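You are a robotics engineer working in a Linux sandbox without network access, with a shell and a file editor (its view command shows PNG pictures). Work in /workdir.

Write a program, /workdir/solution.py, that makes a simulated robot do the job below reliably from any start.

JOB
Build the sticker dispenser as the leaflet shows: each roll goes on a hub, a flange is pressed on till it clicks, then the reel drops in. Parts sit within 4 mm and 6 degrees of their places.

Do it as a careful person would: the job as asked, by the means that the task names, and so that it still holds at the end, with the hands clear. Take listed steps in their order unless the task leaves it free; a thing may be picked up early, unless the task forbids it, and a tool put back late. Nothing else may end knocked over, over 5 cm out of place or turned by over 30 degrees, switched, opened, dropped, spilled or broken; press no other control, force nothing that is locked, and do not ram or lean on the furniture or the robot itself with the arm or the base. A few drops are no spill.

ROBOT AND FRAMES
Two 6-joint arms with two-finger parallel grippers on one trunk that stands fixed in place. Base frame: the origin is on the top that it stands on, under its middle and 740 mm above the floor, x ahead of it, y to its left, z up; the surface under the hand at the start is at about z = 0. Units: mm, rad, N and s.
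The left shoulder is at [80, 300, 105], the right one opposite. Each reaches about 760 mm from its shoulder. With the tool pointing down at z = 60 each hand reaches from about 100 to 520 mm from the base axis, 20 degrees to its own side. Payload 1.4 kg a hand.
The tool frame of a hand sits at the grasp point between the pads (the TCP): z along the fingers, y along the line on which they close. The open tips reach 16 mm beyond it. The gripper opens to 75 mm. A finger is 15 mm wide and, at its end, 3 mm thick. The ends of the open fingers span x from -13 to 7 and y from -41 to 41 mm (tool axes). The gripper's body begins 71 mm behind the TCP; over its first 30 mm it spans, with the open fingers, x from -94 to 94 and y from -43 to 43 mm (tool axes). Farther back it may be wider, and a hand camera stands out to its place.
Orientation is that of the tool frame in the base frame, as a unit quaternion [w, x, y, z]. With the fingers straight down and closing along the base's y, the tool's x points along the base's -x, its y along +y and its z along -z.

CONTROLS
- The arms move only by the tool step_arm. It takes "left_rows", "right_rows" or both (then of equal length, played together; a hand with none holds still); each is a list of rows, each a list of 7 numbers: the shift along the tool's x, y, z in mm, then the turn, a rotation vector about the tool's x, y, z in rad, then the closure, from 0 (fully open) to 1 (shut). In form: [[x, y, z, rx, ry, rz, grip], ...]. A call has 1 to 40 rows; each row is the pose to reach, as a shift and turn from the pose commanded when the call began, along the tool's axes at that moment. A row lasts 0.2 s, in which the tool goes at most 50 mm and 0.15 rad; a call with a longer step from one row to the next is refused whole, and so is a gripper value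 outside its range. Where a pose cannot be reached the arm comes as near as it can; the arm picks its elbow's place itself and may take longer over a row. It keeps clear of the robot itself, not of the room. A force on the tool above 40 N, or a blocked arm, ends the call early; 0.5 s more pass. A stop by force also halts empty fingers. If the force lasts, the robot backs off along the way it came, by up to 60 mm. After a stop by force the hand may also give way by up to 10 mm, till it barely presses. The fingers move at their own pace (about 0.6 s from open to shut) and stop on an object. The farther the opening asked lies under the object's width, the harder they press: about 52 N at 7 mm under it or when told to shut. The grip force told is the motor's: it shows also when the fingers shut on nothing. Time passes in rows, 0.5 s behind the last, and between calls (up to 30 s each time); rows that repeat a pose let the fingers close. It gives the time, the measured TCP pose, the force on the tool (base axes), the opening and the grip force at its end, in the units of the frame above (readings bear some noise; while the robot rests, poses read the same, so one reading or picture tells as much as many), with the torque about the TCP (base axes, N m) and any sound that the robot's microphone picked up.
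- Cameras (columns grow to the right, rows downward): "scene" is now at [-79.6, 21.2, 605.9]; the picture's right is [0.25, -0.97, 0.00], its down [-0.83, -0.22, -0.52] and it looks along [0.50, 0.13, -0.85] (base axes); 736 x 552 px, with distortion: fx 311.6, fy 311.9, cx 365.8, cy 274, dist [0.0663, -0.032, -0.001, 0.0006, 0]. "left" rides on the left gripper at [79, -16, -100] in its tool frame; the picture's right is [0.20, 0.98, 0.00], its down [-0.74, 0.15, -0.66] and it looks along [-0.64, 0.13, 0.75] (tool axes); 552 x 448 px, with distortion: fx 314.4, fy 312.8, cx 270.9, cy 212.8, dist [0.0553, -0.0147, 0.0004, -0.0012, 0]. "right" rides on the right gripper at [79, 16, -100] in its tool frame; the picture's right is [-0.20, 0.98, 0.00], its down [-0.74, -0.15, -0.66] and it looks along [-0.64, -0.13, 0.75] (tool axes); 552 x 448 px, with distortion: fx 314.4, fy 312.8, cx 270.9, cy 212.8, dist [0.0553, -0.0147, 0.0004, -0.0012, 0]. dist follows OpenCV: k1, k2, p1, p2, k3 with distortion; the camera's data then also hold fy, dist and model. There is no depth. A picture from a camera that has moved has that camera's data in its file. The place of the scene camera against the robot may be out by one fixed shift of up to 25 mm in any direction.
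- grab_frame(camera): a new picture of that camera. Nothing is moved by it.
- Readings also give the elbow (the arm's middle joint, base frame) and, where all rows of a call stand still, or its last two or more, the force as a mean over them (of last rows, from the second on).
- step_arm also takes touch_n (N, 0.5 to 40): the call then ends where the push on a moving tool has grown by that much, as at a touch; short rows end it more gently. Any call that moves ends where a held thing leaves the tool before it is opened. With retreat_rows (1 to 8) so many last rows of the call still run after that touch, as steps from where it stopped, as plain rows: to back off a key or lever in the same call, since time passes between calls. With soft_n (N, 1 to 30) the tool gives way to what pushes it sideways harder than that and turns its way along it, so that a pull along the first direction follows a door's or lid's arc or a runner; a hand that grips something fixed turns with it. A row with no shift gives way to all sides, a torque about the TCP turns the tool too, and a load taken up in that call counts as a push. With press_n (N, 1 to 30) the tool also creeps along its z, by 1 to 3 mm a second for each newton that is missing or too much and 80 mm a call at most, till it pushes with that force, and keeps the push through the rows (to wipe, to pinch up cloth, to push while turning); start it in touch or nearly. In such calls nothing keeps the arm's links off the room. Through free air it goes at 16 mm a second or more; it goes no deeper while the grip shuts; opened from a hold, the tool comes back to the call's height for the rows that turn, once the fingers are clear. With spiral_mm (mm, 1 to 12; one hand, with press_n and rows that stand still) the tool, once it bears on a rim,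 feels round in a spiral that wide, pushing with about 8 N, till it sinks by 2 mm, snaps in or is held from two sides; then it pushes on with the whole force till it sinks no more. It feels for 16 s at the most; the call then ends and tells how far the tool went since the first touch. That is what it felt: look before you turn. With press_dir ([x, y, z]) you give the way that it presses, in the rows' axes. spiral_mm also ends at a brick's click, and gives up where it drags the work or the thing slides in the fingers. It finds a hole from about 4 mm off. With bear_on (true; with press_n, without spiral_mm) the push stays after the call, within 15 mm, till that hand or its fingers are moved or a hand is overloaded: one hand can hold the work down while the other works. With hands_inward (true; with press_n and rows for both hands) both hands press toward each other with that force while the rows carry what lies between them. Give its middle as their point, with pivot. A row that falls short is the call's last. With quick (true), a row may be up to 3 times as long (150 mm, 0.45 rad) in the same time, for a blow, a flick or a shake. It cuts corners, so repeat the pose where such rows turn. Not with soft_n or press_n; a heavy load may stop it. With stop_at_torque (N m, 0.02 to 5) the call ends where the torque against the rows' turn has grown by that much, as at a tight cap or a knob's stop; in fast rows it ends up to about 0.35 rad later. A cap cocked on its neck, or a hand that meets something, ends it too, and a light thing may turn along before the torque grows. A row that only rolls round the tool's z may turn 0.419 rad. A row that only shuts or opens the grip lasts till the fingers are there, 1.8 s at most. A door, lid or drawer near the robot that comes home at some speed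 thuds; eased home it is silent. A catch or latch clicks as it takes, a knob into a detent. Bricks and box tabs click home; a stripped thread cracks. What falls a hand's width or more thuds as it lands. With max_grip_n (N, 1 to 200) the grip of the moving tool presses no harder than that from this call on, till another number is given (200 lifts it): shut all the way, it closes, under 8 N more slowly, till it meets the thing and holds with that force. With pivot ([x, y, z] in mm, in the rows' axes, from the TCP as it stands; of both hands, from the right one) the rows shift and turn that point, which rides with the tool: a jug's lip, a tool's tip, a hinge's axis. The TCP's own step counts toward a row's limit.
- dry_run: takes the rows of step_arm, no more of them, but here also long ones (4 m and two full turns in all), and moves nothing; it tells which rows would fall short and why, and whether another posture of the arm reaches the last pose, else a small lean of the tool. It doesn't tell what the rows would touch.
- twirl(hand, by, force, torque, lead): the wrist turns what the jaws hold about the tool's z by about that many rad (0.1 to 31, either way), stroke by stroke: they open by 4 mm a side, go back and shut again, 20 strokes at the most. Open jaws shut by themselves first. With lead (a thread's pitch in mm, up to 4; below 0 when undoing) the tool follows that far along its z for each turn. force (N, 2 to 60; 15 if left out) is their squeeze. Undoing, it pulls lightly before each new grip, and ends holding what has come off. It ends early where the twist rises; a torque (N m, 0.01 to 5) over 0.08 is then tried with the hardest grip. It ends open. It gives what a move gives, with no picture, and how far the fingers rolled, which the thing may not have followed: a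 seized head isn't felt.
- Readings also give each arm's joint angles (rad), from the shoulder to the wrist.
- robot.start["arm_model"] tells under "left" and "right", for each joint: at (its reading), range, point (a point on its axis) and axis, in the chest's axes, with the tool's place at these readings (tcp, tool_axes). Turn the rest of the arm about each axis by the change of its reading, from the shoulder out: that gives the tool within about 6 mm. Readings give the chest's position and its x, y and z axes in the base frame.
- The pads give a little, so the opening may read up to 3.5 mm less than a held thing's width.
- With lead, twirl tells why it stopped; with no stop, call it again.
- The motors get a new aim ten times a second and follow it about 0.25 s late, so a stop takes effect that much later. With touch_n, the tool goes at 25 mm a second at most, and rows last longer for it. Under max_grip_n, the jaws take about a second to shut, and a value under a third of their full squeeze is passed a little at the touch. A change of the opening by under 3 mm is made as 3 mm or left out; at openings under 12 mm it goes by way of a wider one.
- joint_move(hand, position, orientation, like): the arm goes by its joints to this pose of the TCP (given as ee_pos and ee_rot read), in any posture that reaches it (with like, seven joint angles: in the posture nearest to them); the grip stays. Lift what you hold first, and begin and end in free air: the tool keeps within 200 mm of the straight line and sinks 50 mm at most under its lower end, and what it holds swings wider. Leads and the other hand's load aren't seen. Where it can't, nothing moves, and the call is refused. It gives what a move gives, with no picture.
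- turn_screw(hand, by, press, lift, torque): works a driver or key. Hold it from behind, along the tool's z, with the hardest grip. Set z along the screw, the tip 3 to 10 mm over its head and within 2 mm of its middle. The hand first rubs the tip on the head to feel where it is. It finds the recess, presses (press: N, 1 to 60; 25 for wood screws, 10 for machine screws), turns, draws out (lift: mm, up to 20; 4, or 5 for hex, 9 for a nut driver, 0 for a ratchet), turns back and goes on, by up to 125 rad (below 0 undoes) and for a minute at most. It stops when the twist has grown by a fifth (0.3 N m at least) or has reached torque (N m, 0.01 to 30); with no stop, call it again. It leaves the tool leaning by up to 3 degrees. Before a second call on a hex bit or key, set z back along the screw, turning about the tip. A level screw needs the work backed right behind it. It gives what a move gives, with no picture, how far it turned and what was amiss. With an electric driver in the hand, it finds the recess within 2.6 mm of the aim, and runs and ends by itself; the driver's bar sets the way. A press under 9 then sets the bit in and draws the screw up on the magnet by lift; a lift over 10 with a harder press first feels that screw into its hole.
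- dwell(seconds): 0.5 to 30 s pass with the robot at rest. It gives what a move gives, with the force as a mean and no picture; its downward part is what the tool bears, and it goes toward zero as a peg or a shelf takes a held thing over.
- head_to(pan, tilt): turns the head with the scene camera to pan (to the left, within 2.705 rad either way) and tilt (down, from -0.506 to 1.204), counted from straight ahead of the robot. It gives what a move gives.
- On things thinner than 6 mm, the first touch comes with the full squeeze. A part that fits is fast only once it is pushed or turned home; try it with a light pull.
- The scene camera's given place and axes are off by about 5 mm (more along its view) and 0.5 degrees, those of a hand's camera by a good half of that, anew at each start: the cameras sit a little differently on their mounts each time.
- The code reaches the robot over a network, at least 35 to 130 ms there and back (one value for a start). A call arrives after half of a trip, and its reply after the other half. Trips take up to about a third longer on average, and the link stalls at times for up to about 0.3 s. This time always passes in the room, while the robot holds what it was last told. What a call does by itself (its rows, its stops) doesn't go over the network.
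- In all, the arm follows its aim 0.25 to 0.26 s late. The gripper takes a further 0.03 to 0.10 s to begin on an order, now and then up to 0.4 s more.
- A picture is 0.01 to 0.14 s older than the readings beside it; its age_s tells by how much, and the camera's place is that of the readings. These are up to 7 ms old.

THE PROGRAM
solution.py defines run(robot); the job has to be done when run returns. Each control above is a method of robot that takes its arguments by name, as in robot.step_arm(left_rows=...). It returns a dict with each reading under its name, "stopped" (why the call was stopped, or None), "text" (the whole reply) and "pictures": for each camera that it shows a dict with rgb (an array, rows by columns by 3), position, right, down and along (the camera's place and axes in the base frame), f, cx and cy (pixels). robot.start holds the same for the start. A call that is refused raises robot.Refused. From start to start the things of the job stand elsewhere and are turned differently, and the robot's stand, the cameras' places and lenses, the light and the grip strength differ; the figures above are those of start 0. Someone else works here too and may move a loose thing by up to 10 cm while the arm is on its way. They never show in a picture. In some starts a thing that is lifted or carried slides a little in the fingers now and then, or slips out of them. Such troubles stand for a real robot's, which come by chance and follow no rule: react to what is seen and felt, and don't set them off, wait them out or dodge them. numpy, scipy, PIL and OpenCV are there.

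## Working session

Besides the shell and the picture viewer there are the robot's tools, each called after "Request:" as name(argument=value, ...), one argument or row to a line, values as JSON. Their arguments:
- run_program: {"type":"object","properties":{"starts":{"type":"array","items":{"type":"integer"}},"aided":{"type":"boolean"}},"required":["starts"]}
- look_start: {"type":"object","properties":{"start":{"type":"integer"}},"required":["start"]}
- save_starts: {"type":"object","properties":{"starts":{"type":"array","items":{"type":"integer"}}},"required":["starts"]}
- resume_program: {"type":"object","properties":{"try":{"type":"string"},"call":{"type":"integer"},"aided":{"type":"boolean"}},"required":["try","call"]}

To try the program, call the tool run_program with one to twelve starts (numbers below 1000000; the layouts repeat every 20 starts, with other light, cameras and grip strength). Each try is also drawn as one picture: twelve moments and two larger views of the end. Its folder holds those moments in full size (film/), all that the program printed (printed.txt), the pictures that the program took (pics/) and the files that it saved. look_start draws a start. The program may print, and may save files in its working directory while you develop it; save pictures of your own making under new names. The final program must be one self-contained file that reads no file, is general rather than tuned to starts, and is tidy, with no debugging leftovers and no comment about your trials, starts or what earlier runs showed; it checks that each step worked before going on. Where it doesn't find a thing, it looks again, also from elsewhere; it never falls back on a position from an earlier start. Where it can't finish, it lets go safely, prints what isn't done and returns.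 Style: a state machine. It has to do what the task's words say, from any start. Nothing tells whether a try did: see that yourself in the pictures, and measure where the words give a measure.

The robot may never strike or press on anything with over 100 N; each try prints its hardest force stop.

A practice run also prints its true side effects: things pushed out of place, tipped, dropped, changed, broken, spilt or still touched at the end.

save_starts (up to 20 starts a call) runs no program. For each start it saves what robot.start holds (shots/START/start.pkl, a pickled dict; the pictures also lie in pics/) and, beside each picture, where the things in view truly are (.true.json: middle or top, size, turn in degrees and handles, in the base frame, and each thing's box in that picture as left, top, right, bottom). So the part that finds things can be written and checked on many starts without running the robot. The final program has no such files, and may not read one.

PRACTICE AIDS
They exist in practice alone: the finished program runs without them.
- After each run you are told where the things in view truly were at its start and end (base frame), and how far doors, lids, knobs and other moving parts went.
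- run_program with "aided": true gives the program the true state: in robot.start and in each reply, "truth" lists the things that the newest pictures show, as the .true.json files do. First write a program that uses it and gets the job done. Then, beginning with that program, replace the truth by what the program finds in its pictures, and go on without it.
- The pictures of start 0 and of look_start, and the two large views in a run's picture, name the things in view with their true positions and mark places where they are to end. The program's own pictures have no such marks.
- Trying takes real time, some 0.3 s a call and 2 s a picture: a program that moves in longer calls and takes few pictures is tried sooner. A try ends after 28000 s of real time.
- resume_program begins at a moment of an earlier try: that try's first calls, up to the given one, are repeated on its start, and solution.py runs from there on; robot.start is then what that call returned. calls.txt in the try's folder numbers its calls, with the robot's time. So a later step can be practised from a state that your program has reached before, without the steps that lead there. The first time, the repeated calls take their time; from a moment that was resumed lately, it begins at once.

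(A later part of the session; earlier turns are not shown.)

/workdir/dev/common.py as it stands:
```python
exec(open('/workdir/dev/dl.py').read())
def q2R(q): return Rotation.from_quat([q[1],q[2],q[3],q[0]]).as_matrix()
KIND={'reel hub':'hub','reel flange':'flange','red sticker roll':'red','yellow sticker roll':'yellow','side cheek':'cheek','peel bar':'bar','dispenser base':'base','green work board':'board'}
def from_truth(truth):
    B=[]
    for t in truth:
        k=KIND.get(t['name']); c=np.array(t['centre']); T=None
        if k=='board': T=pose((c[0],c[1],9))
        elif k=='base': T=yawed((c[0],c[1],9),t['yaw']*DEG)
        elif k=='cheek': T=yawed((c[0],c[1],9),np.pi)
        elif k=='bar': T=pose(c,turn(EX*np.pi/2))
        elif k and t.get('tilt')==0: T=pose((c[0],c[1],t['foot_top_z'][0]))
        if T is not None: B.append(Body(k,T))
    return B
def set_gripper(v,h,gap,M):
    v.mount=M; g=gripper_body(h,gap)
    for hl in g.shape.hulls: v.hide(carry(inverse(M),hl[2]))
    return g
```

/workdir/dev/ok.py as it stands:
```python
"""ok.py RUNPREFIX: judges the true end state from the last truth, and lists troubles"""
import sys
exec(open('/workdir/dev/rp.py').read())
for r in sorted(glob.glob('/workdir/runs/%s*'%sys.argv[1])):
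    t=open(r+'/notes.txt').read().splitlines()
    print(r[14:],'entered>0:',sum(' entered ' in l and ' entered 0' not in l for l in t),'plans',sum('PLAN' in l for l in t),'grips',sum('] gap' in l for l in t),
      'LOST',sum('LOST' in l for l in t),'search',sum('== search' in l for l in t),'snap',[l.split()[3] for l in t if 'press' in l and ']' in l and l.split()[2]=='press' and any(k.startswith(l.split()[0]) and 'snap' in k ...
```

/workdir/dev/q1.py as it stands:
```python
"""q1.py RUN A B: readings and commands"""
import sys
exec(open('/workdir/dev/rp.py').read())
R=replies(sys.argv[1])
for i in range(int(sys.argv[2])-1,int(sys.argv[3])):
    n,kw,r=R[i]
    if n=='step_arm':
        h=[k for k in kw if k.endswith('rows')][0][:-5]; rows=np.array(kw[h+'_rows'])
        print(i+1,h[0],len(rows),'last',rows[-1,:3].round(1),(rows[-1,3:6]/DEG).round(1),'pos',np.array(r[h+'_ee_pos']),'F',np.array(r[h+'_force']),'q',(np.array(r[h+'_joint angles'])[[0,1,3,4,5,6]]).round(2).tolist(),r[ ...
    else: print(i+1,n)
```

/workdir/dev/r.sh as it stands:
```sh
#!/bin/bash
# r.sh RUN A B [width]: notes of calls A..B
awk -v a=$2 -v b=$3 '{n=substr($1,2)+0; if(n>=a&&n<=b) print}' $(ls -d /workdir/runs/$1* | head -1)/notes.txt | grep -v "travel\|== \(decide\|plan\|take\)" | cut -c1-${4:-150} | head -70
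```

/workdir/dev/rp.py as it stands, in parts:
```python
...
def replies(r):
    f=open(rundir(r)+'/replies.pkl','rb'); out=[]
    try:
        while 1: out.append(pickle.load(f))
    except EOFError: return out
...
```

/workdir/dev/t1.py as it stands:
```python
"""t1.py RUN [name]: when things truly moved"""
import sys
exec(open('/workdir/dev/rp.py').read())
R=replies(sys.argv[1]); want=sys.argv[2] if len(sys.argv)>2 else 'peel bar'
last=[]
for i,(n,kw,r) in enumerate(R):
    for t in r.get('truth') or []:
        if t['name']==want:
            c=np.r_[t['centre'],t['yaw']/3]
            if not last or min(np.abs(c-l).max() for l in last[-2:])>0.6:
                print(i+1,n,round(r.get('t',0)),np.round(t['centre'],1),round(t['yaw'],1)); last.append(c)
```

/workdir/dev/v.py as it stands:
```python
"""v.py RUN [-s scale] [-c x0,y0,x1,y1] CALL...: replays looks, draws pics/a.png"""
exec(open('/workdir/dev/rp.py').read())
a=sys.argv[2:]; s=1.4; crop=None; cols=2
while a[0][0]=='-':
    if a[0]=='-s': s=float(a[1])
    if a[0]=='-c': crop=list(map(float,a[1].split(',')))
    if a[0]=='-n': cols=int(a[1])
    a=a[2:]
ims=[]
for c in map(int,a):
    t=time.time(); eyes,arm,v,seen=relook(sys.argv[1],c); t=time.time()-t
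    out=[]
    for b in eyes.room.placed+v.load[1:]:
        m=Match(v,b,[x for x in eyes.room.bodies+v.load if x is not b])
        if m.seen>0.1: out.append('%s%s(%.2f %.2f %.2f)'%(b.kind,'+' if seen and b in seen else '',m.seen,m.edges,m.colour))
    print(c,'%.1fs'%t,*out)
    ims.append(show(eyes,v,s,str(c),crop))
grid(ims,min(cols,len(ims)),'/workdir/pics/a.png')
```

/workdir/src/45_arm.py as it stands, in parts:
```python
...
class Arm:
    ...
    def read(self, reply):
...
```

Request:
run_program(
  starts=[40,46,47,48,49,51,55,57,61,62,73,72],
  aided=true,
)

```text
start 40: the program ran to its end; ended at 548 s after 355 calls; force stops 0; side effects: none; picture: runs/034_start40/film.png
truly, at the start (base frame, mm): dispenser base middle [375.0, 130.0, 52.0], turned -90.0 degrees; side cheek middle [440.0, 330.0, 49.0], turned 180.0 degrees; reel hub middle [335.0, 315.0, 55.0], turned 90.0 degrees; yellow sticker roll middle [372.0, -219.0, 28.0], turned 35.0 degrees; side cheek middle [440.0, -70.0, 49.0], turned 180.0 degrees; reel hub middle [384.0, -82.0, 53.0], turned -92.0 degrees; red sticker roll middle [393.0, 481.0, 28.0], turned -145.0 degrees; peel bar middle [254.0, 130.0, 23.0], turned -90.0 degrees; reel flange middle [199.0, 389.0, 12.0], turned -93.0 degrees; reel flange middle [168.0, -232.0, 6.0], turned -104.0 degrees; yellow t-shirt middle [329.0, -428.0, 32.0], its own corners (two of the hem, then the upper outer ends) [[325.0, -349.0, 1.0], [333.0, -421.0, 1.0], [231.0, -477.0, 1.0], [406.0, -373.0, 1.0]], the middle of its top edge [307.0, -512.0, 5.0], 20% lying open; green work board middle [355.0, 130.0, 12.0], turned -90.0 degrees; sticker dispenser leaflet middle [615.0, 27.0, 133.0], turned -88.0 degrees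; duster middle [282.0, 695.0, 20.0], its own corners [[341.0, 718.0, 1.0], [401.0, 663.0, 24.0], [206.0, 648.0, 1.0], [282.0, 795.0, 1.0]], 23% lying open
truly, at the end (base frame, mm): dispenser base middle [375.0, 130.0, 52.0], turned -90.0 degrees; side cheek middle [375.0, 217.0, 55.0], turned -90.0 degrees; reel hub middle [393.0, 83.0, 74.0], turned -180.0 degrees; yellow sticker roll middle [392.0, 177.0, 73.0], turned 180.0 degrees; side cheek middle [375.0, 43.0, 55.0], turned -90.0 degrees; reel hub middle [393.0, 177.0, 74.0], turned 0.0 degrees; red sticker roll middle [393.0, 84.0, 73.0], turned 0.0 degrees; peel bar middle [345.0, 131.0, 49.0], turned -90.0 degrees; reel flange middle [393.0, 205.0, 74.0], turned 180.0 degrees; reel flange middle [393.0, 55.0, 74.0], turned -180.0 degrees; duster middle [282.0, 695.0, 20.0], its own corners [[341.0, 718.0, 1.0], [401.0, 663.0, 24.0], [206.0, 648.0, 1.0], [282.0, 795.0, 1.0]], 23% lying open; yellow t-shirt middle [329.0, -428.0, 32.0], its own corners (two of the hem, then the upper outer ends) [[325.0, -349.0, 1.0], [333.0, -421.0, 1.0], [231.0, -477.0, 1.0], [406.0, -373.0, 1.0]], the middle of its top edge [307.0, -512.0, 5.0], 20% lying open
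The dispenser is built.
calls 355 t 548.3 real 608/802

start 46: the program ran to its end; ended at 588 s after 384 calls; force stops 0; side effects: none; picture: runs/034_start46/film.png
truly, at the start (base frame, mm): dispenser base middle [375.0, 30.0, 52.0], turned -90.0 degrees; side cheek middle [440.0, 230.0, 49.0], turned 180.0 degrees; reel hub middle [373.0, 206.0, 53.0], turned 65.0 degrees; yellow sticker roll middle [431.0, -304.0, 30.0], turned -105.0 degrees; side cheek middle [440.0, -170.0, 49.0], turned 180.0 degrees; reel hub middle [327.0, -187.0, 53.0], turned -160.0 degrees; red sticker roll middle [428.0, 346.0, 30.0], turned 87.0 degrees; peel bar middle [254.0, 30.0, 23.0], turned -90.0 degrees; reel flange middle [241.0, 251.0, 15.0], turned -85.0 degrees; reel flange middle [223.0, -195.0, 15.0], turned 73.0 degrees; yellow t-shirt middle [329.0, -528.0, 32.0], its own corners (two of the hem, then the upper outer ends) [[325.0, -449.0, 1.0], [333.0, -521.0, 1.0], [231.0, -577.0, 1.0], [406.0, -473.0, 1.0]], the middle of its top edge [307.0, -612.0, 5.0], 20% lying open; green work board middle [355.0, 30.0, 12.0], turned -90.0 degrees; duster middle [282.0, 595.0, 20.0], its own corners [[341.0, 618.0, 1.0], [401.0, 563.0, 24.0], [206.0, 548.0, 1.0], [282.0, 695.0, 1.0]], 23% lying open; sticker dispenser leaflet middle [625.0, 26.0, 133.0], turned -91.0 degrees
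truly, at the end (base frame, mm): dispenser base middle [375.0, 30.0, 52.0], turned -90.0 degrees; side cheek middle [375.0, 117.0, 55.0], turned -90.0 degrees; reel hub middle [393.0, 78.0, 74.0], turned 180.0 degrees; yellow sticker roll middle [394.0, 78.0, 73.0], turned 180.0 degrees; side cheek middle [375.0, -57.0, 55.0], turned -90.0 degrees; reel hub middle [393.0, -16.0, 74.0], turned 0.0 degrees; red sticker roll middle [393.0, -16.0, 73.0], turned 180.0 degrees; peel bar middle [345.0, 32.0, 49.0], turned -90.0 degrees; reel flange middle [394.0, 106.0, 74.0], turned 0.0 degrees; reel flange middle [393.0, -44.0, 74.0], turned 180.0 degrees; duster middle [282.0, 595.0, 20.0], its own corners [[341.0, 618.0, 1.0], [401.0, 563.0, 24.0], [206.0, 548.0, 1.0], [282.0, 695.0, 1.0]], 23% lying open; yellow t-shirt middle [329.0, -528.0, 32.0], its own corners (two of the hem, then the upper outer ends) [[325.0, -449.0, 1.0], [333.0, -521.0, 1.0], [231.0, -577.0, 1.0], [406.0, -473.0, 1.0]], the middle of its top edge [307.0, -612.0, 5.0], 20% lying open
The dispenser is built.
calls 384 t 588.1 real 699/887

start 47: the program ran to its end; ended at 527 s after 312 calls; force stops 0; side effects: none; picture: runs/034_start47/film.png
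truly, at the start (base frame, mm): dispenser base middle [401.0, 104.0, 52.0], turned 85.0 degrees; side cheek middle [440.0, 330.0, 49.0], turned -180.0 degrees; reel hub middle [388.0, 336.0, 46.0], turned -101.0 degrees; yellow sticker roll middle [402.0, -200.0, 30.0], turned 17.0 degrees; side cheek middle [440.0, -70.0, 49.0], turned 180.0 degrees; reel hub middle [335.0, -55.0, 55.0], turned 90.0 degrees; red sticker roll middle [387.0, 445.0, 30.0], turned -6.0 degrees; peel bar middle [254.0, 130.0, 23.0], turned -90.0 degrees; reel flange middle [207.0, -151.0, 13.0], turned -22.0 degrees; yellow t-shirt middle [329.0, -428.0, 32.0], its own corners (two of the hem, then the upper outer ends) [[325.0, -349.0, 1.0], [333.0, -421.0, 1.0], [231.0, -477.0, 1.0], [406.0, -373.0, 1.0]], the middle of its top edge [307.0, -512.0, 5.0], 20% lying open; green work board middle [355.0, 130.0, 12.0], turned -90.0 degrees; sticker dispenser leaflet middle [628.0, 128.0, 133.0], turned -90.0 degrees; duster middle [282.0, 695.0, 20.0], its own corners [[341.0, 718.0, 1.0], [401.0, 663.0, 24.0], [206.0, 648.0, 1.0], [282.0, 795.0, 1.0]], 23% lying open
truly, at the end (base frame, mm): dispenser base middle [401.0, 104.0, 52.0], turned 85.0 degrees; side cheek middle [409.0, 190.0, 55.0], turned 85.0 degrees; reel hub middle [387.0, 152.0, 74.0], turned -5.0 degrees; yellow sticker roll middle [379.0, 59.0, 73.0], turned 174.0 degrees; side cheek middle [393.0, 17.0, 55.0], turned 85.0 degrees; reel hub middle [379.0, 59.0, 74.0], turned 174.0 degrees; red sticker roll middle [387.0, 153.0, 73.0], turned 175.0 degrees; peel bar middle [431.0, 100.0, 49.0], turned -95.0 degrees; reel flange middle [376.0, 31.0, 74.0], turned 174.0 degrees; reel flange middle [390.0, 180.0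, 74.0], turned 174.0 degrees; duster middle [282.0, 695.0, 20.0], its own corners [[341.0, 718.0, 1.0], [401.0, 663.0, 24.0], [206.0, 648.0, 1.0], [282.0, 795.0, 1.0]], 23% lying open; yellow t-shirt middle [329.0, -428.0, 32.0], its own corners (two of the hem, then the upper outer ends) [[325.0, -349.0, 1.0], [333.0, -421.0, 1.0], [231.0, -477.0, 1.0], [406.0, -373.0, 1.0]], the middle of its top edge [307.0, -512.0, 5.0], 20% lying open
Trouble with the bar: no way is found.
The dispenser is built.
calls 312 t 527.0 real 551/791

start 48: the program ran to its end; ended at 218 s after 98 calls; force stops 0; side effects: none; picture: runs/034_start48/film.png
truly, at the start (base frame, mm): dispenser base middle [375.0, 30.0, 52.0], turned -90.0 degrees; side cheek middle [440.0, 230.0, 49.0], turned 180.0 degrees; reel hub middle [428.0, 171.0, 28.0], turned -175.0 degrees; yellow sticker roll middle [362.0, -292.0, 30.0], turned -112.0 degrees; side cheek middle [440.0, -170.0, 49.0], turned 180.0 degrees; reel hub middle [411.0, -144.0, 44.0], turned 93.0 degrees; red sticker roll middle [402.0, 346.0, 30.0], turned -128.0 degrees; peel bar middle [254.0, 30.0, 23.0], turned -90.0 degrees; reel flange middle [196.0, 260.0, 11.0], turned 98.0 degrees; reel flange middle [213.0, -189.0, 15.0], turned 63.0 degrees; yellow t-shirt middle [329.0, -528.0, 32.0], its own corners (two of the hem, then the upper outer ends) [[325.0, -449.0, 1.0], [333.0, -521.0, 1.0], [231.0, -577.0, 1.0], [406.0, -473.0, 1.0]], the middle of its top edge [307.0, -612.0, 5.0], 20% lying open; green work board middle [355.0, 30.0, 12.0], turned -90.0 degrees; sticker dispenser leaflet middle [631.0, 86.0, 133.0], turned -90.0 degrees; duster middle [282.0, 595.0, 20.0], its own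 corners [[341.0, 618.0, 1.0], [401.0, 563.0, 24.0], [206.0, 548.0, 1.0], [282.0, 695.0, 1.0]], 23% lying open
truly, at the end (base frame, mm): dispenser base middle [375.0, 30.0, 52.0], turned -90.0 degrees; side cheek middle [375.0, 117.0, 55.0], turned -90.0 degrees; reel hub middle [428.0, 171.0, 28.0], turned -175.0 degrees; yellow sticker roll middle [362.0, -292.0, 30.0], turned -112.0 degrees; side cheek middle [477.0, -179.0, 21.0], turned 0.0 degrees; reel hub middle [422.0, -145.0, 44.0], turned 84.0 degrees; red sticker roll middle [402.0, 346.0, 30.0], turned -128.0 degrees; peel bar middle [254.0, 30.0, 23.0], turned -90.0 degrees; reel flange middle [196.0, 260.0, 11.0], turned 98.0 degrees; reel flange middle [213.0, -189.0, 15.0], turned 63.0 degrees; duster middle [282.0, 595.0, 20.0], its own corners [[341.0, 618.0, 1.0], [401.0, 563.0, 24.0], [206.0, 548.0, 1.0], [282.0, 695.0, 1.0]], 23% lying open; yellow t-shirt middle [329.0, -528.0, 32.0], its own corners (two of the hem, then the upper outer ends) [[325.0, -449.0, 1.0], [333.0, -521.0, 1.0], [231.0, -577.0, 1.0], [406.0, -473.0, 1.0]], the middle of its top edge [307.0, -612.0, 5.0], 20% lying open
Trouble with cheek 2: the cheek has slipped in the fingers.
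Trouble with cheek 2: no way is found.
Trouble with cheek 2: no way is found.
Trouble with cheek 2: no way is found.
Trouble with cheek 2: no way is found.
Not done: cheek 2 and the steps after it.
calls 98 t 217.6 real 151/293

start 49: the program ran to its end; ended at 515 s after 312 calls; force stops 0; side effects: none; picture: runs/034_start49/film.png
truly, at the start (base frame, mm): dispenser base middle [375.0, 130.0, 52.0], turned -90.0 degrees; side cheek middle [440.0, 330.0, 49.0], turned 180.0 degrees; reel hub middle [341.0, 284.0, 53.0], turned -87.0 degrees; yellow sticker roll middle [421.0, -202.0, 30.0], turned -60.0 degrees; side cheek middle [440.0, -70.0, 49.0], turned 180.0 degrees; reel hub middle [335.0, -55.0, 55.0], turned 90.0 degrees; red sticker roll middle [375.0, 488.0, 26.0], turned 69.0 degrees; peel bar middle [254.0, 130.0, 23.0], turned -90.0 degrees; reel flange middle [222.0, -239.0, 6.0], turned 68.0 degrees; yellow t-shirt middle [329.0, -428.0, 32.0], its own corners (two of the hem, then the upper outer ends) [[325.0, -349.0, 1.0], [333.0, -421.0, 1.0], [231.0, -477.0, 1.0], [406.0, -373.0, 1.0]], the middle of its top edge [307.0, -512.0, 5.0], 20% lying open; green work board middle [355.0, 130.0, 12.0], turned -90.0 degrees; sticker dispenser leaflet middle [615.0, 112.0, 133.0], turned -91.0 degrees; duster middle [282.0, 695.0, 20.0], its own corners [[341.0, 718.0, 1.0], [401.0, 663.0, 24.0], [206.0, 648.0, 1.0], [282.0, 795.0, 1.0]], 23% lying open
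truly, at the end (base frame, mm): dispenser base middle [375.0, 130.0, 52.0], turned -90.0 degrees; side cheek middle [375.0, 217.0, 55.0], turned -90.0 degrees; reel hub middle [393.0, 83.0, 74.0], turned -1.0 degrees; yellow sticker roll middle [392.0, 178.0, 73.0], turned 0.0 degrees; side cheek middle [375.0, 43.0, 55.0], turned -90.0 degrees; reel hub middle [392.0, 177.0, 74.0], turned 180.0 degrees; red sticker roll middle [393.0, 83.0, 73.0], turned 179.0 degrees; peel bar middle [344.0, 130.0, 49.0], turned -90.0 degrees; reel flange middle [392.0, 55.0, 74.0], turned -1.0 degrees; reel flange middle [392.0, 205.0, 74.0], turned 180.0 degrees; duster middle [282.0, 695.0, 20.0], its own corners [[341.0, 718.0, 1.0], [401.0, 663.0, 24.0], [206.0, 648.0, 1.0], [282.0, 795.0, 1.0]], 23% lying open; yellow t-shirt middle [329.0, -428.0, 32.0], its own corners (two of the hem, then the upper outer ends) [[325.0, -349.0, 1.0], [333.0, -421.0, 1.0], [231.0, -477.0, 1.0], [406.0, -373.0, 1.0]], the middle of its top edge [307.0, -512.0, 5.0], 20% lying open
The dispenser is built.
calls 312 t 515.3 real 595/790

start 51: the program ran to its end; ended at 460 s after 300 calls; force stops 0; side effects: none; picture: runs/034_start51/film.png
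truly, at the start (base frame, mm): dispenser base middle [375.0, 30.0, 52.0], turned -90.0 degrees; side cheek middle [440.0, 230.0, 49.0], turned 180.0 degrees; reel hub middle [349.0, 245.0, 53.0], turned 107.0 degrees; yellow sticker roll middle [400.0, -322.0, 27.0], turned -172.0 degrees; side cheek middle [440.0, -170.0, 49.0], turned 180.0 degrees; reel hub middle [335.0, -155.0, 55.0], turned 90.0 degrees; red sticker roll middle [419.0, 383.0, 27.0], turned -116.0 degrees; peel bar middle [254.0, 30.0, 23.0], turned -90.0 degrees; reel flange middle [209.0, 374.0, 13.0], turned -145.0 degrees; reel flange middle [240.0, -175.0, 15.0], turned 66.0 degrees; yellow t-shirt middle [329.0, -528.0, 32.0], its own corners (two of the hem, then the upper outer ends) [[325.0, -449.0, 1.0], [333.0, -521.0, 1.0], [231.0, -577.0, 1.0], [406.0, -473.0, 1.0]], the middle of its top edge [307.0, -612.0, 5.0], 20% lying open; green work board middle [355.0, 30.0, 12.0], turned -90.0 degrees; sticker dispenser leaflet middle [623.0, 50.0, 133.0], turned -92.0 degrees; duster middle [282.0, 595.0, 20.0], its own corners [[341.0, 618.0, 1.0], [401.0, 563.0, 24.0], [206.0, 548.0, 1.0], [282.0, 695.0, 1.0]], 23% lying open
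truly, at the end (base frame, mm): dispenser base middle [375.0, 30.0, 52.0], turned -90.0 degrees; side cheek middle [375.0, 117.0, 55.0], turned -90.0 degrees; reel hub middle [393.0, -17.0, 74.0], turned 0.0 degrees; yellow sticker roll middle [393.0, 78.0, 73.0], turned 0.0 degrees; side cheek middle [375.0, -57.0, 55.0], turned -90.0 degrees; reel hub middle [393.0, 77.0, 74.0], turned 180.0 degrees; red sticker roll middle [393.0, -17.0, 73.0], turned 0.0 degrees; peel bar middle [344.0, 32.0, 49.0], turned -90.0 degrees; reel flange middle [393.0, -45.0, 74.0], turned 180.0 degrees; reel flange middle [393.0, 105.0, 74.0], turned 180.0 degrees; duster middle [282.0, 595.0, 20.0], its own corners [[341.0, 618.0, 1.0], [401.0, 563.0, 24.0], [206.0, 548.0, 1.0], [282.0, 695.0, 1.0]], 23% lying open; yellow t-shirt middle [329.0, -528.0, 32.0], its own corners (two of the hem, then the upper outer ends) [[325.0, -449.0, 1.0], [333.0, -521.0, 1.0], [231.0, -577.0, 1.0], [406.0, -473.0, 1.0]], the middle of its top edge [307.0, -612.0, 5.0], 20% lying open
The dispenser is built.
calls 300 t 460.2 real 491/667

start 55: the program ran to its end; ended at 556 s after 353 calls; force stops 1, the hardest at 40 N; side effects: none; picture: runs/034_start55/film.png
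truly, at the start (base frame, mm): dispenser base middle [347.0, 50.0, 52.0], turned 3.0 degrees; side cheek middle [390.0, 280.0, 49.0], turned 180.0 degrees; reel hub middle [330.0, 236.0, 53.0], turned -139.0 degrees; yellow sticker roll middle [361.0, -285.0, 26.0], turned 104.0 degrees; side cheek middle [390.0, -120.0, 49.0], turned 180.0 degrees; reel hub middle [285.0, -105.0, 55.0], turned 90.0 degrees; red sticker roll middle [307.0, 452.0, 21.0], turned 8.0 degrees; peel bar middle [204.0, 80.0, 23.0], turned -90.0 degrees; reel flange middle [244.0, 352.0, 15.0], turned 90.0 degrees; reel flange middle [198.0, -204.0, 15.0], turned 45.0 degrees; yellow t-shirt middle [279.0, -478.0, 32.0], its own corners (two of the hem, then the upper outer ends) [[275.0, -399.0, 1.0], [283.0, -471.0, 1.0], [181.0, -527.0, 1.0], [356.0, -423.0, 1.0]], the middle of its top edge [257.0, -562.0, 5.0], 20% lying open; green work board middle [305.0, 80.0, 12.0], turned -90.0 degrees; sticker dispenser leaflet middle [576.0, 71.0, 133.0], turned -91.0 degrees; duster middle [232.0, 645.0, 20.0], its own corners [[291.0, 668.0, 1.0], [351.0, 613.0, 24.0], [156.0, 598.0, 1.0], [232.0, 745.0, 1.0]], 23% lying open
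truly, at the end (base frame, mm): dispenser base middle [347.0, 50.0, 52.0], turned 3.0 degrees; side cheek middle [260.0, 44.0, 55.0], turned 3.0 degrees; reel hub middle [392.0, 70.0, 74.0], turned -87.0 degrees; yellow sticker roll middle [300.0, 65.0, 73.0], turned -86.0 degrees; side cheek middle [434.0, 55.0, 55.0], turned 4.0 degrees; reel hub middle [299.0, 65.0, 74.0], turned 94.0 degrees; red sticker roll middle [391.0, 70.0, 73.0], turned -87.0 degrees; peel bar middle [349.0, 21.0, 49.0], turned -176.0 degrees; reel flange middle [420.0, 72.0, 74.0], turned 93.0 degrees; reel flange middle [271.0, 63.0, 74.0], turned 94.0 degrees; yellow t-shirt middle [279.0, -478.0, 32.0], its own corners (two of the hem, then the upper outer ends) [[275.0, -399.0, 1.0], [283.0, -471.0, 1.0], [181.0, -527.0, 1.0], [356.0, -423.0, 1.0]], the middle of its top edge [257.0, -562.0, 5.0], 20% lying open
The dispenser is built.
calls 353 t 556.1 real 610/793

start 57: the program ran to its end; ended at 497 s after 343 calls; force stops 0; side effects: none; picture: runs/034_start57/film.png
truly, at the start (base frame, mm): dispenser base middle [366.0, 6.0, 52.0], turned 89.0 degrees; side cheek middle [440.0, 230.0, 49.0], turned 180.0 degrees; reel hub middle [331.0, 182.0, 53.0], turned -105.0 degrees; yellow sticker roll middle [404.0, -266.0, 30.0], turned 106.0 degrees; side cheek middle [440.0, -170.0, 49.0], turned 180.0 degrees; reel hub middle [335.0, -155.0, 55.0], turned 90.0 degrees; red sticker roll middle [447.0, 360.0, 30.0], turned 113.0 degrees; peel bar middle [254.0, 30.0, 23.0], turned -90.0 degrees; reel flange middle [208.0, 273.0, 13.0], turned -164.0 degrees; reel flange middle [238.0, -314.0, 14.0], turned -64.0 degrees; yellow t-shirt middle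 [329.0, -528.0, 32.0], its own corners (two of the hem, then the upper outer ends) [[325.0, -449.0, 1.0], [333.0, -521.0, 1.0], [231.0, -577.0, 1.0], [406.0, -473.0, 1.0]], the middle of its top edge [307.0, -612.0, 5.0], 20% lying open; green work board middle [355.0, 30.0, 12.0], turned -90.0 degrees; duster middle [282.0, 595.0, 20.0], its own corners [[341.0, 618.0, 1.0], [401.0, 563.0, 24.0], [206.0, 548.0, 1.0], [282.0, 695.0, 1.0]], 23% lying open; sticker dispenser leaflet middle [621.0, 41.0, 133.0], turned -93.0 degrees
truly, at the end (base frame, mm): dispenser base middle [366.0, 6.0, 52.0], turned 89.0 degrees; side cheek middle [368.0, 93.0, 55.0], turned 89.0 degrees; reel hub middle [349.0, 54.0, 74.0], turned 179.0 degrees; yellow sticker roll middle [346.0, -40.0, 73.0], turned 179.0 degrees; side cheek middle [364.0, -81.0, 55.0], turned 89.0 degrees; reel hub middle [346.0, -41.0, 74.0], turned 179.0 degrees; red sticker roll middle [349.0, 53.0, 73.0], turned -1.0 degrees; peel bar middle [397.0, 5.0, 49.0], turned -91.0 degrees; reel flange middle [350.0, 82.0, 74.0], turned 179.0 degrees; reel flange middle [346.0, -69.0, 74.0], turned 179.0 degrees; duster middle [282.0, 595.0, 20.0], its own corners [[341.0, 618.0, 1.0], [401.0, 563.0, 24.0], [206.0, 548.0, 1.0], [282.0, 695.0, 1.0]], 23% lying open; yellow t-shirt middle [329.0, -528.0, 32.0], its own corners (two of the hem, then the upper outer ends) [[325.0, -449.0, 1.0], [333.0, -521.0, 1.0], [231.0, -577.0, 1.0], [406.0, -473.0, 1.0]], the middle of its top edge [307.0, -612.0, 5.0], 20% lying open
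The dispenser is built.
calls 343 t 497.5 real 599/783

start 61: the program ran to its end; ended at 589 s after 381 calls; force stops 0; side effects: none; picture: runs/034_start61/film.png
truly, at the start (base frame, mm): dispenser base middle [374.0, 102.0, 52.0], turned 91.0 degrees; side cheek middle [440.0, 330.0, 49.0], turned -180.0 degrees; reel hub middle [389.0, 289.0, 46.0], turned 174.0 degrees; yellow sticker roll middle [406.0, -226.0, 27.0], turned 24.0 degrees; side cheek middle [440.0, -70.0, 49.0], turned 180.0 degrees; reel hub middle [377.0, -88.0, 53.0], turned -8.0 degrees; red sticker roll middle [414.0, 424.0, 30.0], turned -99.0 degrees; peel bar middle [254.0, 130.0, 23.0], turned -90.0 degrees; reel flange middle [269.0, 525.0, 6.0], turned 16.0 degrees; reel flange middle [88.0, -125.0, 6.0], turned 152.0 degrees; yellow t-shirt middle [329.0, -428.0, 32.0], its own corners (two of the hem, then the upper outer ends) [[325.0, -349.0, 1.0], [333.0, -421.0, 1.0], [231.0, -477.0, 1.0], [406.0, -373.0, 1.0]], the middle of its top edge [307.0, -512.0, 5.0], 20% lying open; green work board middle [355.0, 130.0, 12.0], turned -90.0 degrees; sticker dispenser leaflet middle [613.0, 163.0, 133.0], turned -89.0 degrees; duster middle [282.0, 695.0, 20.0], its own corners [[341.0, 718.0, 1.0], [401.0, 663.0, 24.0], [206.0, 648.0, 1.0], [282.0, 795.0, 1.0]], 23% lying open
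truly, at the end (base frame, mm): dispenser base middle [374.0, 102.0, 52.0], turned 91.0 degrees; side cheek middle [373.0, 189.0, 55.0], turned 91.0 degrees; reel hub middle [355.0, 149.0, 74.0], turned 1.0 degrees; yellow sticker roll middle [356.0, 55.0, 73.0], turned 0.0 degrees; side cheek middle [375.0, 15.0, 55.0], turned 90.0 degrees; reel hub middle [356.0, 55.0, 74.0], turned -180.0 degrees; red sticker roll middle [355.0, 149.0, 73.0], turned 1.0 degrees; peel bar middle [404.0, 100.0, 49.0], turned -89.0 degrees; reel flange middle [355.0, 177.0, 74.0], turned -179.0 degrees; reel flange middle [356.0, 27.0, 74.0], turned 0.0 degrees; duster middle [282.0, 695.0, 20.0], its own corners [[341.0, 718.0, 1.0], [401.0, 663.0, 24.0], [206.0, 648.0, 1.0], [282.0, 795.0, 1.0]], 23% lying open; yellow t-shirt middle [329.0, -428.0, 32.0], its own corners (two of the hem, then the upper outer ends) [[325.0, -349.0, 1.0], [333.0, -421.0, 1.0], [231.0, -477.0, 1.0], [406.0, -373.0, 1.0]], the middle of its top edge [307.0, -512.0, 5.0], 20% lying open
Trouble with the red roll: the red has slipped in the fingers.
The dispenser is built.
calls 381 t 589.3 real 659/872

start 62: the program ran to its end; ended at 637 s after 369 calls; force stops 0; side effects: none; picture: runs/034_start62/film.png
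truly, at the start (base frame, mm): dispenser base middle [325.0, -220.0, 52.0], turned -90.0 degrees; side cheek middle [390.0, -20.0, 49.0], turned -180.0 degrees; reel hub middle [334.0, -16.0, 53.0], turned -162.0 degrees; yellow sticker roll middle [360.0, -569.0, 28.0], turned -179.0 degrees; side cheek middle [390.0, -420.0, 49.0], turned -180.0 degrees; reel hub middle [299.0, -324.0, 42.0], turned 1.0 degrees; red sticker roll middle [200.0, -65.0, 30.0], turned -117.0 degrees; peel bar middle [204.0, -220.0, 23.0], turned -90.0 degrees; reel flange middle [244.0, 190.0, 6.0], turned -90.0 degrees; reel flange middle [203.0, -590.0, 6.0], turned -65.0 degrees; green work board middle [305.0, -220.0, 12.0], turned -90.0 degrees; sticker dispenser leaflet middle [558.0, -195.0, 133.0], turned -90.0 degrees; duster middle [232.0, 345.0, 20.0], its own corners [[291.0, 368.0, 1.0], [351.0, 313.0, 24.0], [156.0, 298.0, 1.0], [232.0, 445.0, 1.0]], 23% lying open
truly, at the end (base frame, mm): dispenser base middle [325.0, -220.0, 52.0], turned -90.0 degrees; side cheek middle [325.0, -307.0, 55.0], turned -90.0 degrees; reel hub middle [343.0, -174.0, 74.0], turned 0.0 degrees; yellow sticker roll middle [343.0, -175.0, 73.0], turned 180.0 degrees; side cheek middle [325.0, -133.0, 55.0], turned -90.0 degrees; reel hub middle [343.0, -267.0, 74.0], turned 180.0 degrees; red sticker roll middle [343.0, -267.0, 73.0], turned 0.0 degrees; peel bar middle [296.0, -220.0, 49.0], turned -90.0 degrees; reel flange middle [343.0, -295.0, 74.0], turned 0.0 degrees; reel flange middle [343.0, -146.0, 74.0], turned 180.0 degrees; yellow t-shirt middle [279.0, -778.0, 32.0], its own corners (two of the hem, then the upper outer ends) [[275.0, -699.0, 1.0], [283.0, -771.0,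 1.0], [181.0, -827.0, 1.0], [356.0, -723.0, 1.0]], the middle of its top edge [257.0, -862.0, 5.0], 20% lying open; duster middle [232.0, 345.0, 20.0], its own corners [[291.0, 368.0, 1.0], [351.0, 313.0, 24.0], [156.0, 298.0, 1.0], [232.0, 445.0, 1.0]], 23% lying open
The dispenser is built.
calls 369 t 636.5 real 662/881

start 73: the program ran to its end; ended at 632 s after 409 calls; force stops 0; side effects: none; picture: runs/034_start73/film.png
truly, at the start (base frame, mm): dispenser base middle [375.0, -270.0, 52.0], turned -90.0 degrees; side cheek middle [440.0, -70.0, 49.0], turned 180.0 degrees; reel hub middle [380.0, -58.0, 53.0], turned -98.0 degrees; yellow sticker roll middle [427.0, -625.0, 27.0], turned -156.0 degrees; side cheek middle [440.0, -470.0, 49.0], turned 180.0 degrees; reel hub middle [380.0, -434.0, 53.0], turned -38.0 degrees; red sticker roll middle [438.0, 121.0, 21.0], turned 7.0 degrees; peel bar middle [254.0, -270.0, 23.0], turned -90.0 degrees; reel flange middle [277.0, 60.0, 15.0], turned 84.0 degrees; reel flange middle [255.0, -454.0, 15.0], turned -73.0 degrees; duster middle [282.0, 295.0, 20.0], its own corners [[341.0, 318.0, 1.0], [401.0, 263.0, 24.0], [206.0, 248.0, 1.0], [282.0, 395.0, 1.0]], 23% lying open; yellow t-shirt middle [329.0, -828.0, 32.0], its own corners (two of the hem, then the upper outer ends) [[325.0, -749.0, 1.0], [333.0, -821.0, 1.0], [231.0, -877.0, 1.0], [406.0, -773.0, 1.0]], the middle of its top edge [307.0, -912.0, 5.0], 20% lying open; green work board middle [355.0, -270.0, 12.0], turned -90.0 degrees
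truly, at the end (base frame, mm): dispenser base middle [375.0, -270.0, 52.0], turned -90.0 degrees; side cheek middle [375.0, -357.0, 55.0], turned -90.0 degrees; reel hub middle [393.0, -224.0, 74.0], turned -180.0 degrees; yellow sticker roll middle [393.0, -224.0, 73.0], turned -180.0 degrees; side cheek middle [375.0, -183.0, 55.0], turned -90.0 degrees; reel hub middle [393.0, -317.0, 74.0], turned 0.0 degrees; red sticker roll middle [393.0, -316.0, 73.0], turned 0.0 degrees; peel bar middle [344.0, -270.0, 49.0], turned -90.0 degrees; reel flange middle [393.0, -345.0, 74.0], turned 0.0 degrees; reel flange middle [393.0, -196.0, 74.0], turned 180.0 degrees; duster middle [282.0, 295.0, 20.0], its own corners [[341.0, 318.0, 1.0], [401.0, 263.0, 24.0], [206.0, 248.0, 1.0], [282.0, 395.0, 1.0]], 23% lying open; yellow t-shirt middle [329.0, -828.0, 32.0], its own corners (two of the hem, then the upper outer ends) [[325.0, -749.0, 1.0], [333.0, -821.0, 1.0], [231.0, -877.0, 1.0], [406.0, -773.0, 1.0]], the middle of its top edge [307.0, -912.0, 5.0], 20% lying open
The dispenser is built.
calls 409 t 632.3 real 701/918

start 72: the program ran to its end; ended at 545 s after 348 calls; force stops 0; side effects: none; picture: runs/034_start72/film.png
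truly, at the start (base frame, mm): dispenser base middle [311.0, 101.0, 52.0], turned 87.0 degrees; side cheek middle [390.0, 280.0, 49.0], turned 180.0 degrees; reel hub middle [326.0, 290.0, 53.0], turned -80.0 degrees; yellow sticker roll middle [301.0, -217.0, 30.0], turned 54.0 degrees; side cheek middle [390.0, -120.0, 49.0], turned 180.0 degrees; reel hub middle [188.0, -109.0, 27.0], turned -21.0 degrees; red sticker roll middle [296.0, 430.0, 28.0], turned 67.0 degrees; peel bar middle [204.0, 80.0, 23.0], turned -90.0 degrees; reel flange middle [195.0, 363.0, 15.0], turned 173.0 degrees; reel flange middle [166.0, -241.0, 15.0], turned 74.0 degrees; yellow t-shirt middle [279.0, -478.0, 32.0], its own corners (two of the hem, then the upper outer ends) [[275.0, -399.0, 1.0], [283.0, -471.0, 1.0], [181.0, -527.0, 1.0], [356.0, -423.0, 1.0]], the middle of its top edge [257.0, -562.0, 5.0], 20% lying open; green work board middle [305.0, 80.0, 12.0], turned -90.0 degrees; sticker dispenser leaflet middle [566.0, 83.0, 133.0], turned -88.0 degrees; duster middle [232.0, 645.0, 20.0], its own corners [[291.0, 668.0, 1.0], [351.0, 613.0, 24.0], [156.0, 598.0, 1.0], [232.0, 745.0, 1.0]], 23% lying open
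truly, at the end (base frame, mm): dispenser base middle [311.0, 101.0, 52.0], turned 87.0 degrees; side cheek middle [315.0, 188.0, 55.0], turned 87.0 degrees; reel hub middle [295.0, 149.0, 74.0], turned 178.0 degrees; yellow sticker roll middle [290.0, 55.0, 73.0], turned 177.0 degrees; side cheek middle [307.0, 14.0, 55.0], turned 87.0 degrees; reel hub middle [290.0, 55.0, 74.0], turned 177.0 degrees; red sticker roll middle [295.0, 148.0, 73.0], turned 178.0 degrees; peel bar middle [341.0, 100.0, 49.0], turned -93.0 degrees; reel flange middle [296.0, 177.0, 74.0], turned -2.0 degrees; reel flange middle [289.0, 27.0, 74.0], turned 177.0 degrees; yellow t-shirt middle [279.0, -478.0, 32.0], its own corners (two of the hem, then the upper outer ends) [[275.0, -399.0, 1.0], [283.0, -471.0, 1.0], [181.0, -527.0, 1.0], [356.0, -423.0, 1.0]], the middle of its top edge [257.0, -562.0, 5.0], 20% lying open
The dispenser is built.
calls 348 t 545.2 real 597/800
```

```bash
cd /workdir; python3 dev/ok.py 034; dev/r.sh 034_start48 40 75 150 | grep -v overview | head -40; python3 dev/t1.py runs/034_start48 'side cheek' | tail -8; python3 - <<'E'
exec(open('/workdir/dev/rp.py').read())
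R=replies('034_start48')
t=[r['truth'] for n,k,r in R if r.get('truth')][-1]
print([x for x in t if x['name']=='side cheek'])
E
grep "look" runs/034_start48/notes.txt | tail -5 | cut -c1-100
```

```text
034_start40 entered>0: 3 plans 11 grips 11 LOST 0 search 0 snap ['21', '21'] [] []
034_start46 entered>0: 2 plans 12 grips 12 LOST 0 search 0 snap ['25', '21'] [] []
034_start47 entered>0: 0 plans 11 grips 10 LOST 0 search 0 snap ['28', '21'] ['304  no way is found'] []
034_start48 entered>0: 0 plans 2 grips 2 LOST 0 search 0 snap [] ['54  the cheek has slipped in the fingers', '64  no way is found', '75  no way is found', '86  no way is found', '97  no way is found'] []
034_start49 entered>0: 0 plans 10 grips 10 LOST 0 search 0 snap ['21', '21'] [] []
034_start51 entered>0: 0 plans 10 grips 10 LOST 0 search 0 snap ['21', '21'] [] []
034_start55 entered>0: 0 plans 12 grips 12 LOST 0 search 0 snap ['31', '25'] [] []
034_start57 entered>0: 5 plans 10 grips 10 LOST 0 search 0 snap ['31', '28'] [] []
034_start61 entered>0: 5 plans 12 grips 12 LOST 0 search 1 snap ['28', '31'] ['262  the red has slipped in the fingers'] ['[262 401s] R: thud / stopped in ']
034_start62 entered>0: 0 plans 15 grips 13 LOST 0 search 1 snap ['25', '21'] [] []
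034_start72 entered>0: 1 plans 12 grips 12 LOST 0 search 0 snap ['21', '21'] [] []
034_start73 entered>0: 3 plans 15 grips 13 LOST 0 search 1 snap ['21', '21'] [] []
[41 80s]   look 14 l [ 0.7  0.7 -0.1] [ 0.2 -0.1  0. ] brhc
[41 80s] == verify (63/146)
[41 80s] left cheek True True [0.4 0.3] [174.4   0.3] true [-87.    0.   45.5] err [ 0.4 -0.1 -0.1]
[42 80s] PLAN cheek 2 | cheek [ 447.  -177.9   48.5] right lean -42 cost 9.78 to [381.3 -65.1  15.1] base
[45 92s]   look 16 r [ 1.   1.5 -1.4] [0.4 0.1 0.3] ch
[45 92s] take miss 36.0 [-0.9 -2.8  2.6] [-0.5 -0.1 -0.3]
[47 93s]   look 17 r [ 0.5 -0.2  0.5] [ 0.2 -0.1  0.1] ch
[47 93s] take miss 22 [-1.3  1.6  0.6] [-0.  -0.1  0.1]
[52 98s] at grasp [-0.3  0.9 -0.8]
[53 100s] gap 20.5 21 51.3
[54 104s] REPLY step_arm stopped in row 16 (right hand): the held thing left the tool; the commanded pose is now the measured one stopped in row 16 (r
[54 104s] TROUBLE the cheek has slipped in the fingers
[54 104s] == recover (82/171)
[63 125s]   look 20 r [ 0.7 -3.1 -0.1] [0.5 0.1 0. ] bch cheek*[-5.2  3.2  9. ] hub*[-1.1  1.8  1.9]
[64 125s] TROUBLE no way is found
[64 125s] == recover (95/202)
[70 142s]   look 24 r [-0.  -0.4  0.2] [0.4 0.1 0.1] ch cheek*[-0.6 -0.5  0.9]
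[74 154s]   look 26 l [ 0.3  0.6 -0.7] [ 0.4 -0.2 -0. ] bhh hub[-0.2 -0.5  0.6]
[75 154s] TROUBLE no way is found
[75 154s] == recover (113/230)
30 step_arm 68 [ 440. -170.   49.] 180.0
32 step_arm 69 [375. 117.  71.] -90.0
34 step_arm 72 [375. 117.  59.] -90.0
34 step_arm 72 [ 440. -170.   49.] 180.0
36 step_arm 74 [375. 117.  55.] -90.0
53 step_arm 100 [ 440. -171.   49.] -180.0
54 step_arm 104 [ 477. -179.   21.] 0.0
55 dwell 107 [375. 117.  55.] -90.0
[{'name': 'side cheek', 'centre': [375.0, 117.0, 55.0], 'size': [10.0, 90.0, 79.0], 'yaw': -90.0, 'tilt': 0, 'foot_top_z': [15.0, 94.0]}, {'name': 'side cheek', 'centre': [477.0, -179.0, 21.0], 'size': [10.0, 90.0, 79.0], 'yaw': 0.0, 'tilt': 109, 'foot_top_z': [3.0, 38.0]}]
[74 154s]   look 26 l [ 0.3  0.6 -0.7] [ 0.4 -0.2 -0. ] bhh hub[-0.2 -0.5  0.6]
[81 171s]   look 30 r [-0.2 -0.8 -0.1] [ 0.3  0.1 -0. ] ch hub*[ 0.4  0.8 -0.8]
[85 183s]   look 32 l [ 0.4  1.3 -1.1] [ 0.5 -0.1  0.2] bhh hub*[ 0.7  0.4 -0.6] hub[-0.3 -0.7  0.7]
[92 200s]   look 36 r [ 0.4 -0.4  0.4] [ 0.2 -0.   0. ] ch hub*[ 0.2  0.5 -0.6]
[96 211s]   look 38 l [-0.4 -0.  -0.4] [ 0.2 -0.1 -0. ] bhh hub[-0.2 -0.6  0.6]
```

```bash
cd /workdir; python3 dev/v.py 034_start48 -s 1 -n 3 45 47 63 70 81 92 | cut -c1-150; python3 dev/q1.py 034_start48 52 55
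```

```text
45 0.2s cheek+(0.74 0.64 0.93) hub+(0.28 0.63 0.67)
47 0.2s cheek+(0.74 0.62 0.94) hub+(0.22 0.62 0.63)
63 1.4s base+(0.24 0.68 0.93) red(0.18 0.70 0.70) cheek+(0.97 0.82 0.94) hub+(0.73 0.64 0.86)
70 1.5s base(0.30 0.68 0.93) red(0.40 0.74 0.66) cheek+(0.96 0.80 0.94) hub+(0.86 0.65 0.90) bar(0.13 0.20 0.96)
81 1.5s base(0.30 0.71 0.95) red(0.42 0.71 0.69) flange(0.12 0.51 0.94) cheek+(0.96 0.82 0.94) hub+(0.85 0.64 0.90) bar(0.15 0.19 0.98)
92 1.6s base(0.30 0.69 0.95) red(0.42 0.72 0.68) cheek+(0.96 0.81 0.94) hub+(0.87 0.65 0.90) bar(0.13 0.15 0.93)
52 r 1 last [-1.4 -0.9 -0.4] [0.4 0.  0.1] pos [ 435.3 -205.8   81.5] F [ 2.  -0.8 -0.4] q [0.3, 0.01, 2.11, 0.31, 1.78, 0.32] 
53 r 2 last [0. 0. 0.] [0. 0. 0.] pos [ 434.8 -206.    81.3] F [-0.4  0.1  0.1] q [0.3, 0.01, 2.11, 0.32, 1.78, 0.32] 
54 r 20 last [-41.6   3.8 -47.1] [-0.2 -0.2 -0. ] pos [ 435.5 -206.5  127.6] F [-0.3  0.2  0.4] q [0.3, -0.02, 1.96, 0.51, 1.78, 0.32] stopped in row 16 (right hand): the held thing left the tool; the commanded pose is now the measured one
55 dwell
```

View /workdir/pics/a.png

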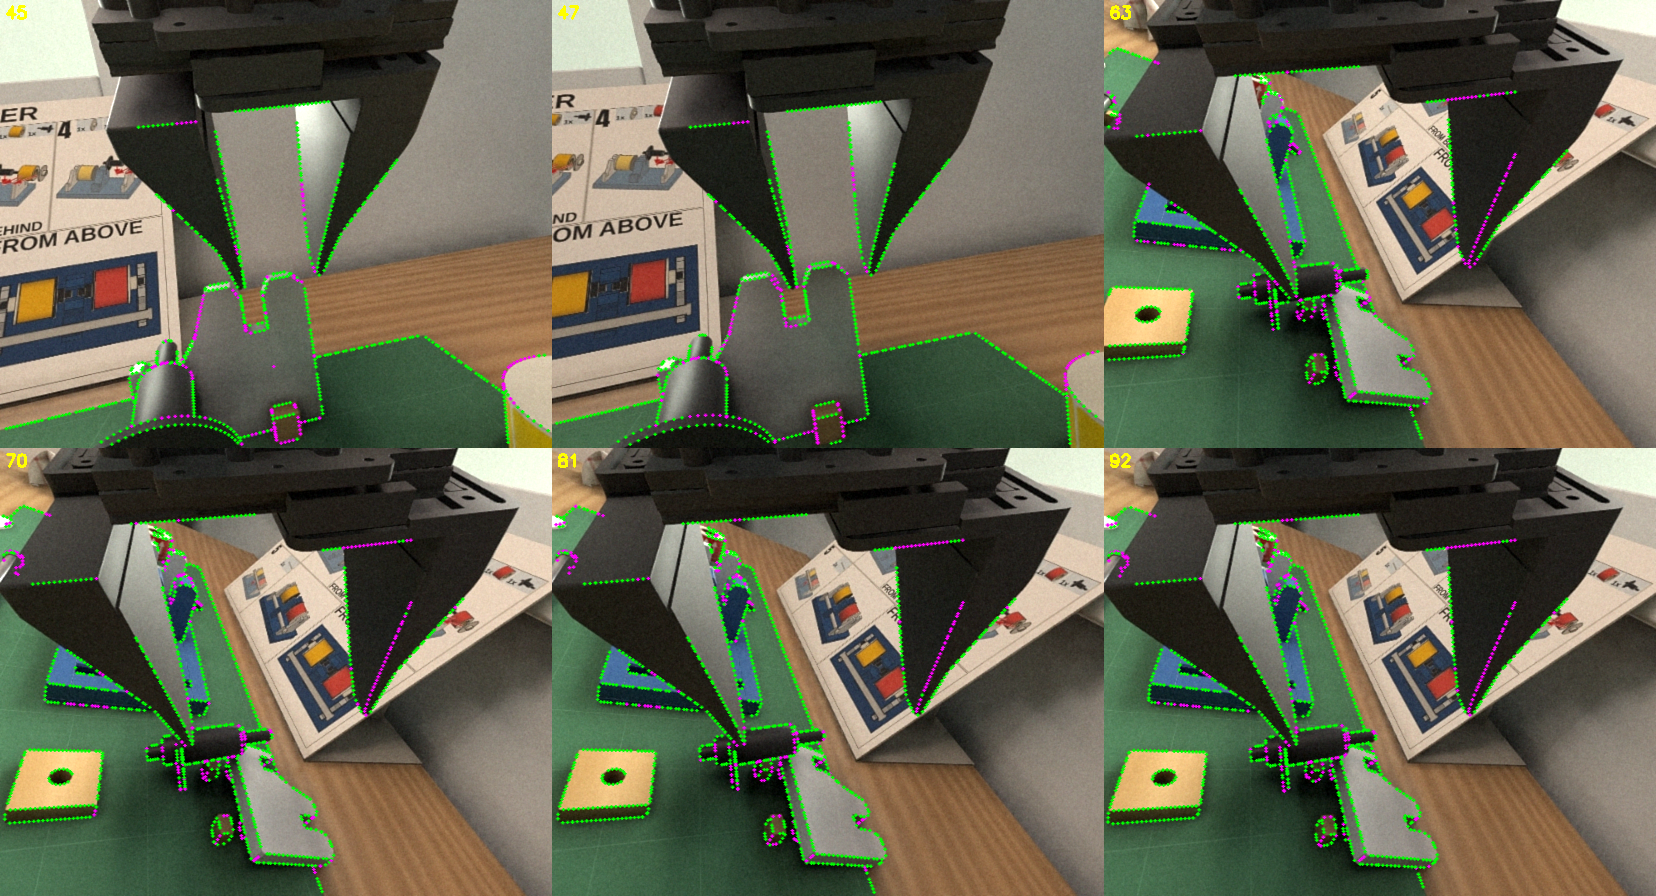

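```bash
cd /workdir; grep -H "\] gap [0-9.]* 21 " runs/*/notes.txt | cut -c1-90; echo; for f in runs/*/notes.txt; do grep -B14 "left the tool" $f | grep "\] gap\|left the tool" | sed "s#^#${f:5:12} #" | cut -c1-90; done | grep -A1 gap | grep -v '^--' | paste - - | awk '{print $1,$2,$5,$6,$7,$(NF-4),$(NF-3),$(NF-2),$(NF-1),$NF}' | cut -c1-100 | tail -32
```

```text
runs/011_start18/notes.txt:[46 99s] gap 20.5 21 58.4
runs/013_start18/notes.txt:[51 102s] gap 20.7 21 57.2
runs/017_start28/notes.txt:[53 98s] gap 20.4 21 51.4
runs/017_start38/notes.txt:[48 92s] gap 20.5 21 58.3
runs/026_start28/notes.txt:[52 98s] gap 20.4 21 50.7
runs/032_start58/notes.txt:[50 99s] gap 20.5 21 58.5
runs/034_start48/notes.txt:[53 100s] gap 20.5 21 51.3
runs/034_start51/notes.txt:[53 96s] gap 20.5 21 51.0

013_start1/n [283 10.8 11 51.0 the held thing left t
017_start25/ [348 10.9 11 51.9 hand): the held thing left
017_start25/ [370 10.9 11 52.0 hand): the held thing left
024_start30/ [136 53.0 54 22.7 hand): the held thing left
024_start30/ [166 53.5 54 21.2 the held thing left t
026_start35/ [314 10.9 11 53.3 hand): the held thing left
032_start53/ [139 52.3 54 21.6 hand): the held thing left
032_start53/ [164 51.9 54 21.1 hand): the held thing left
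034_start48/ [53 20.5 21 51.3 hand): the held thing left
034_start61/ [259 52.6 54 24.7 the held thing left t
```

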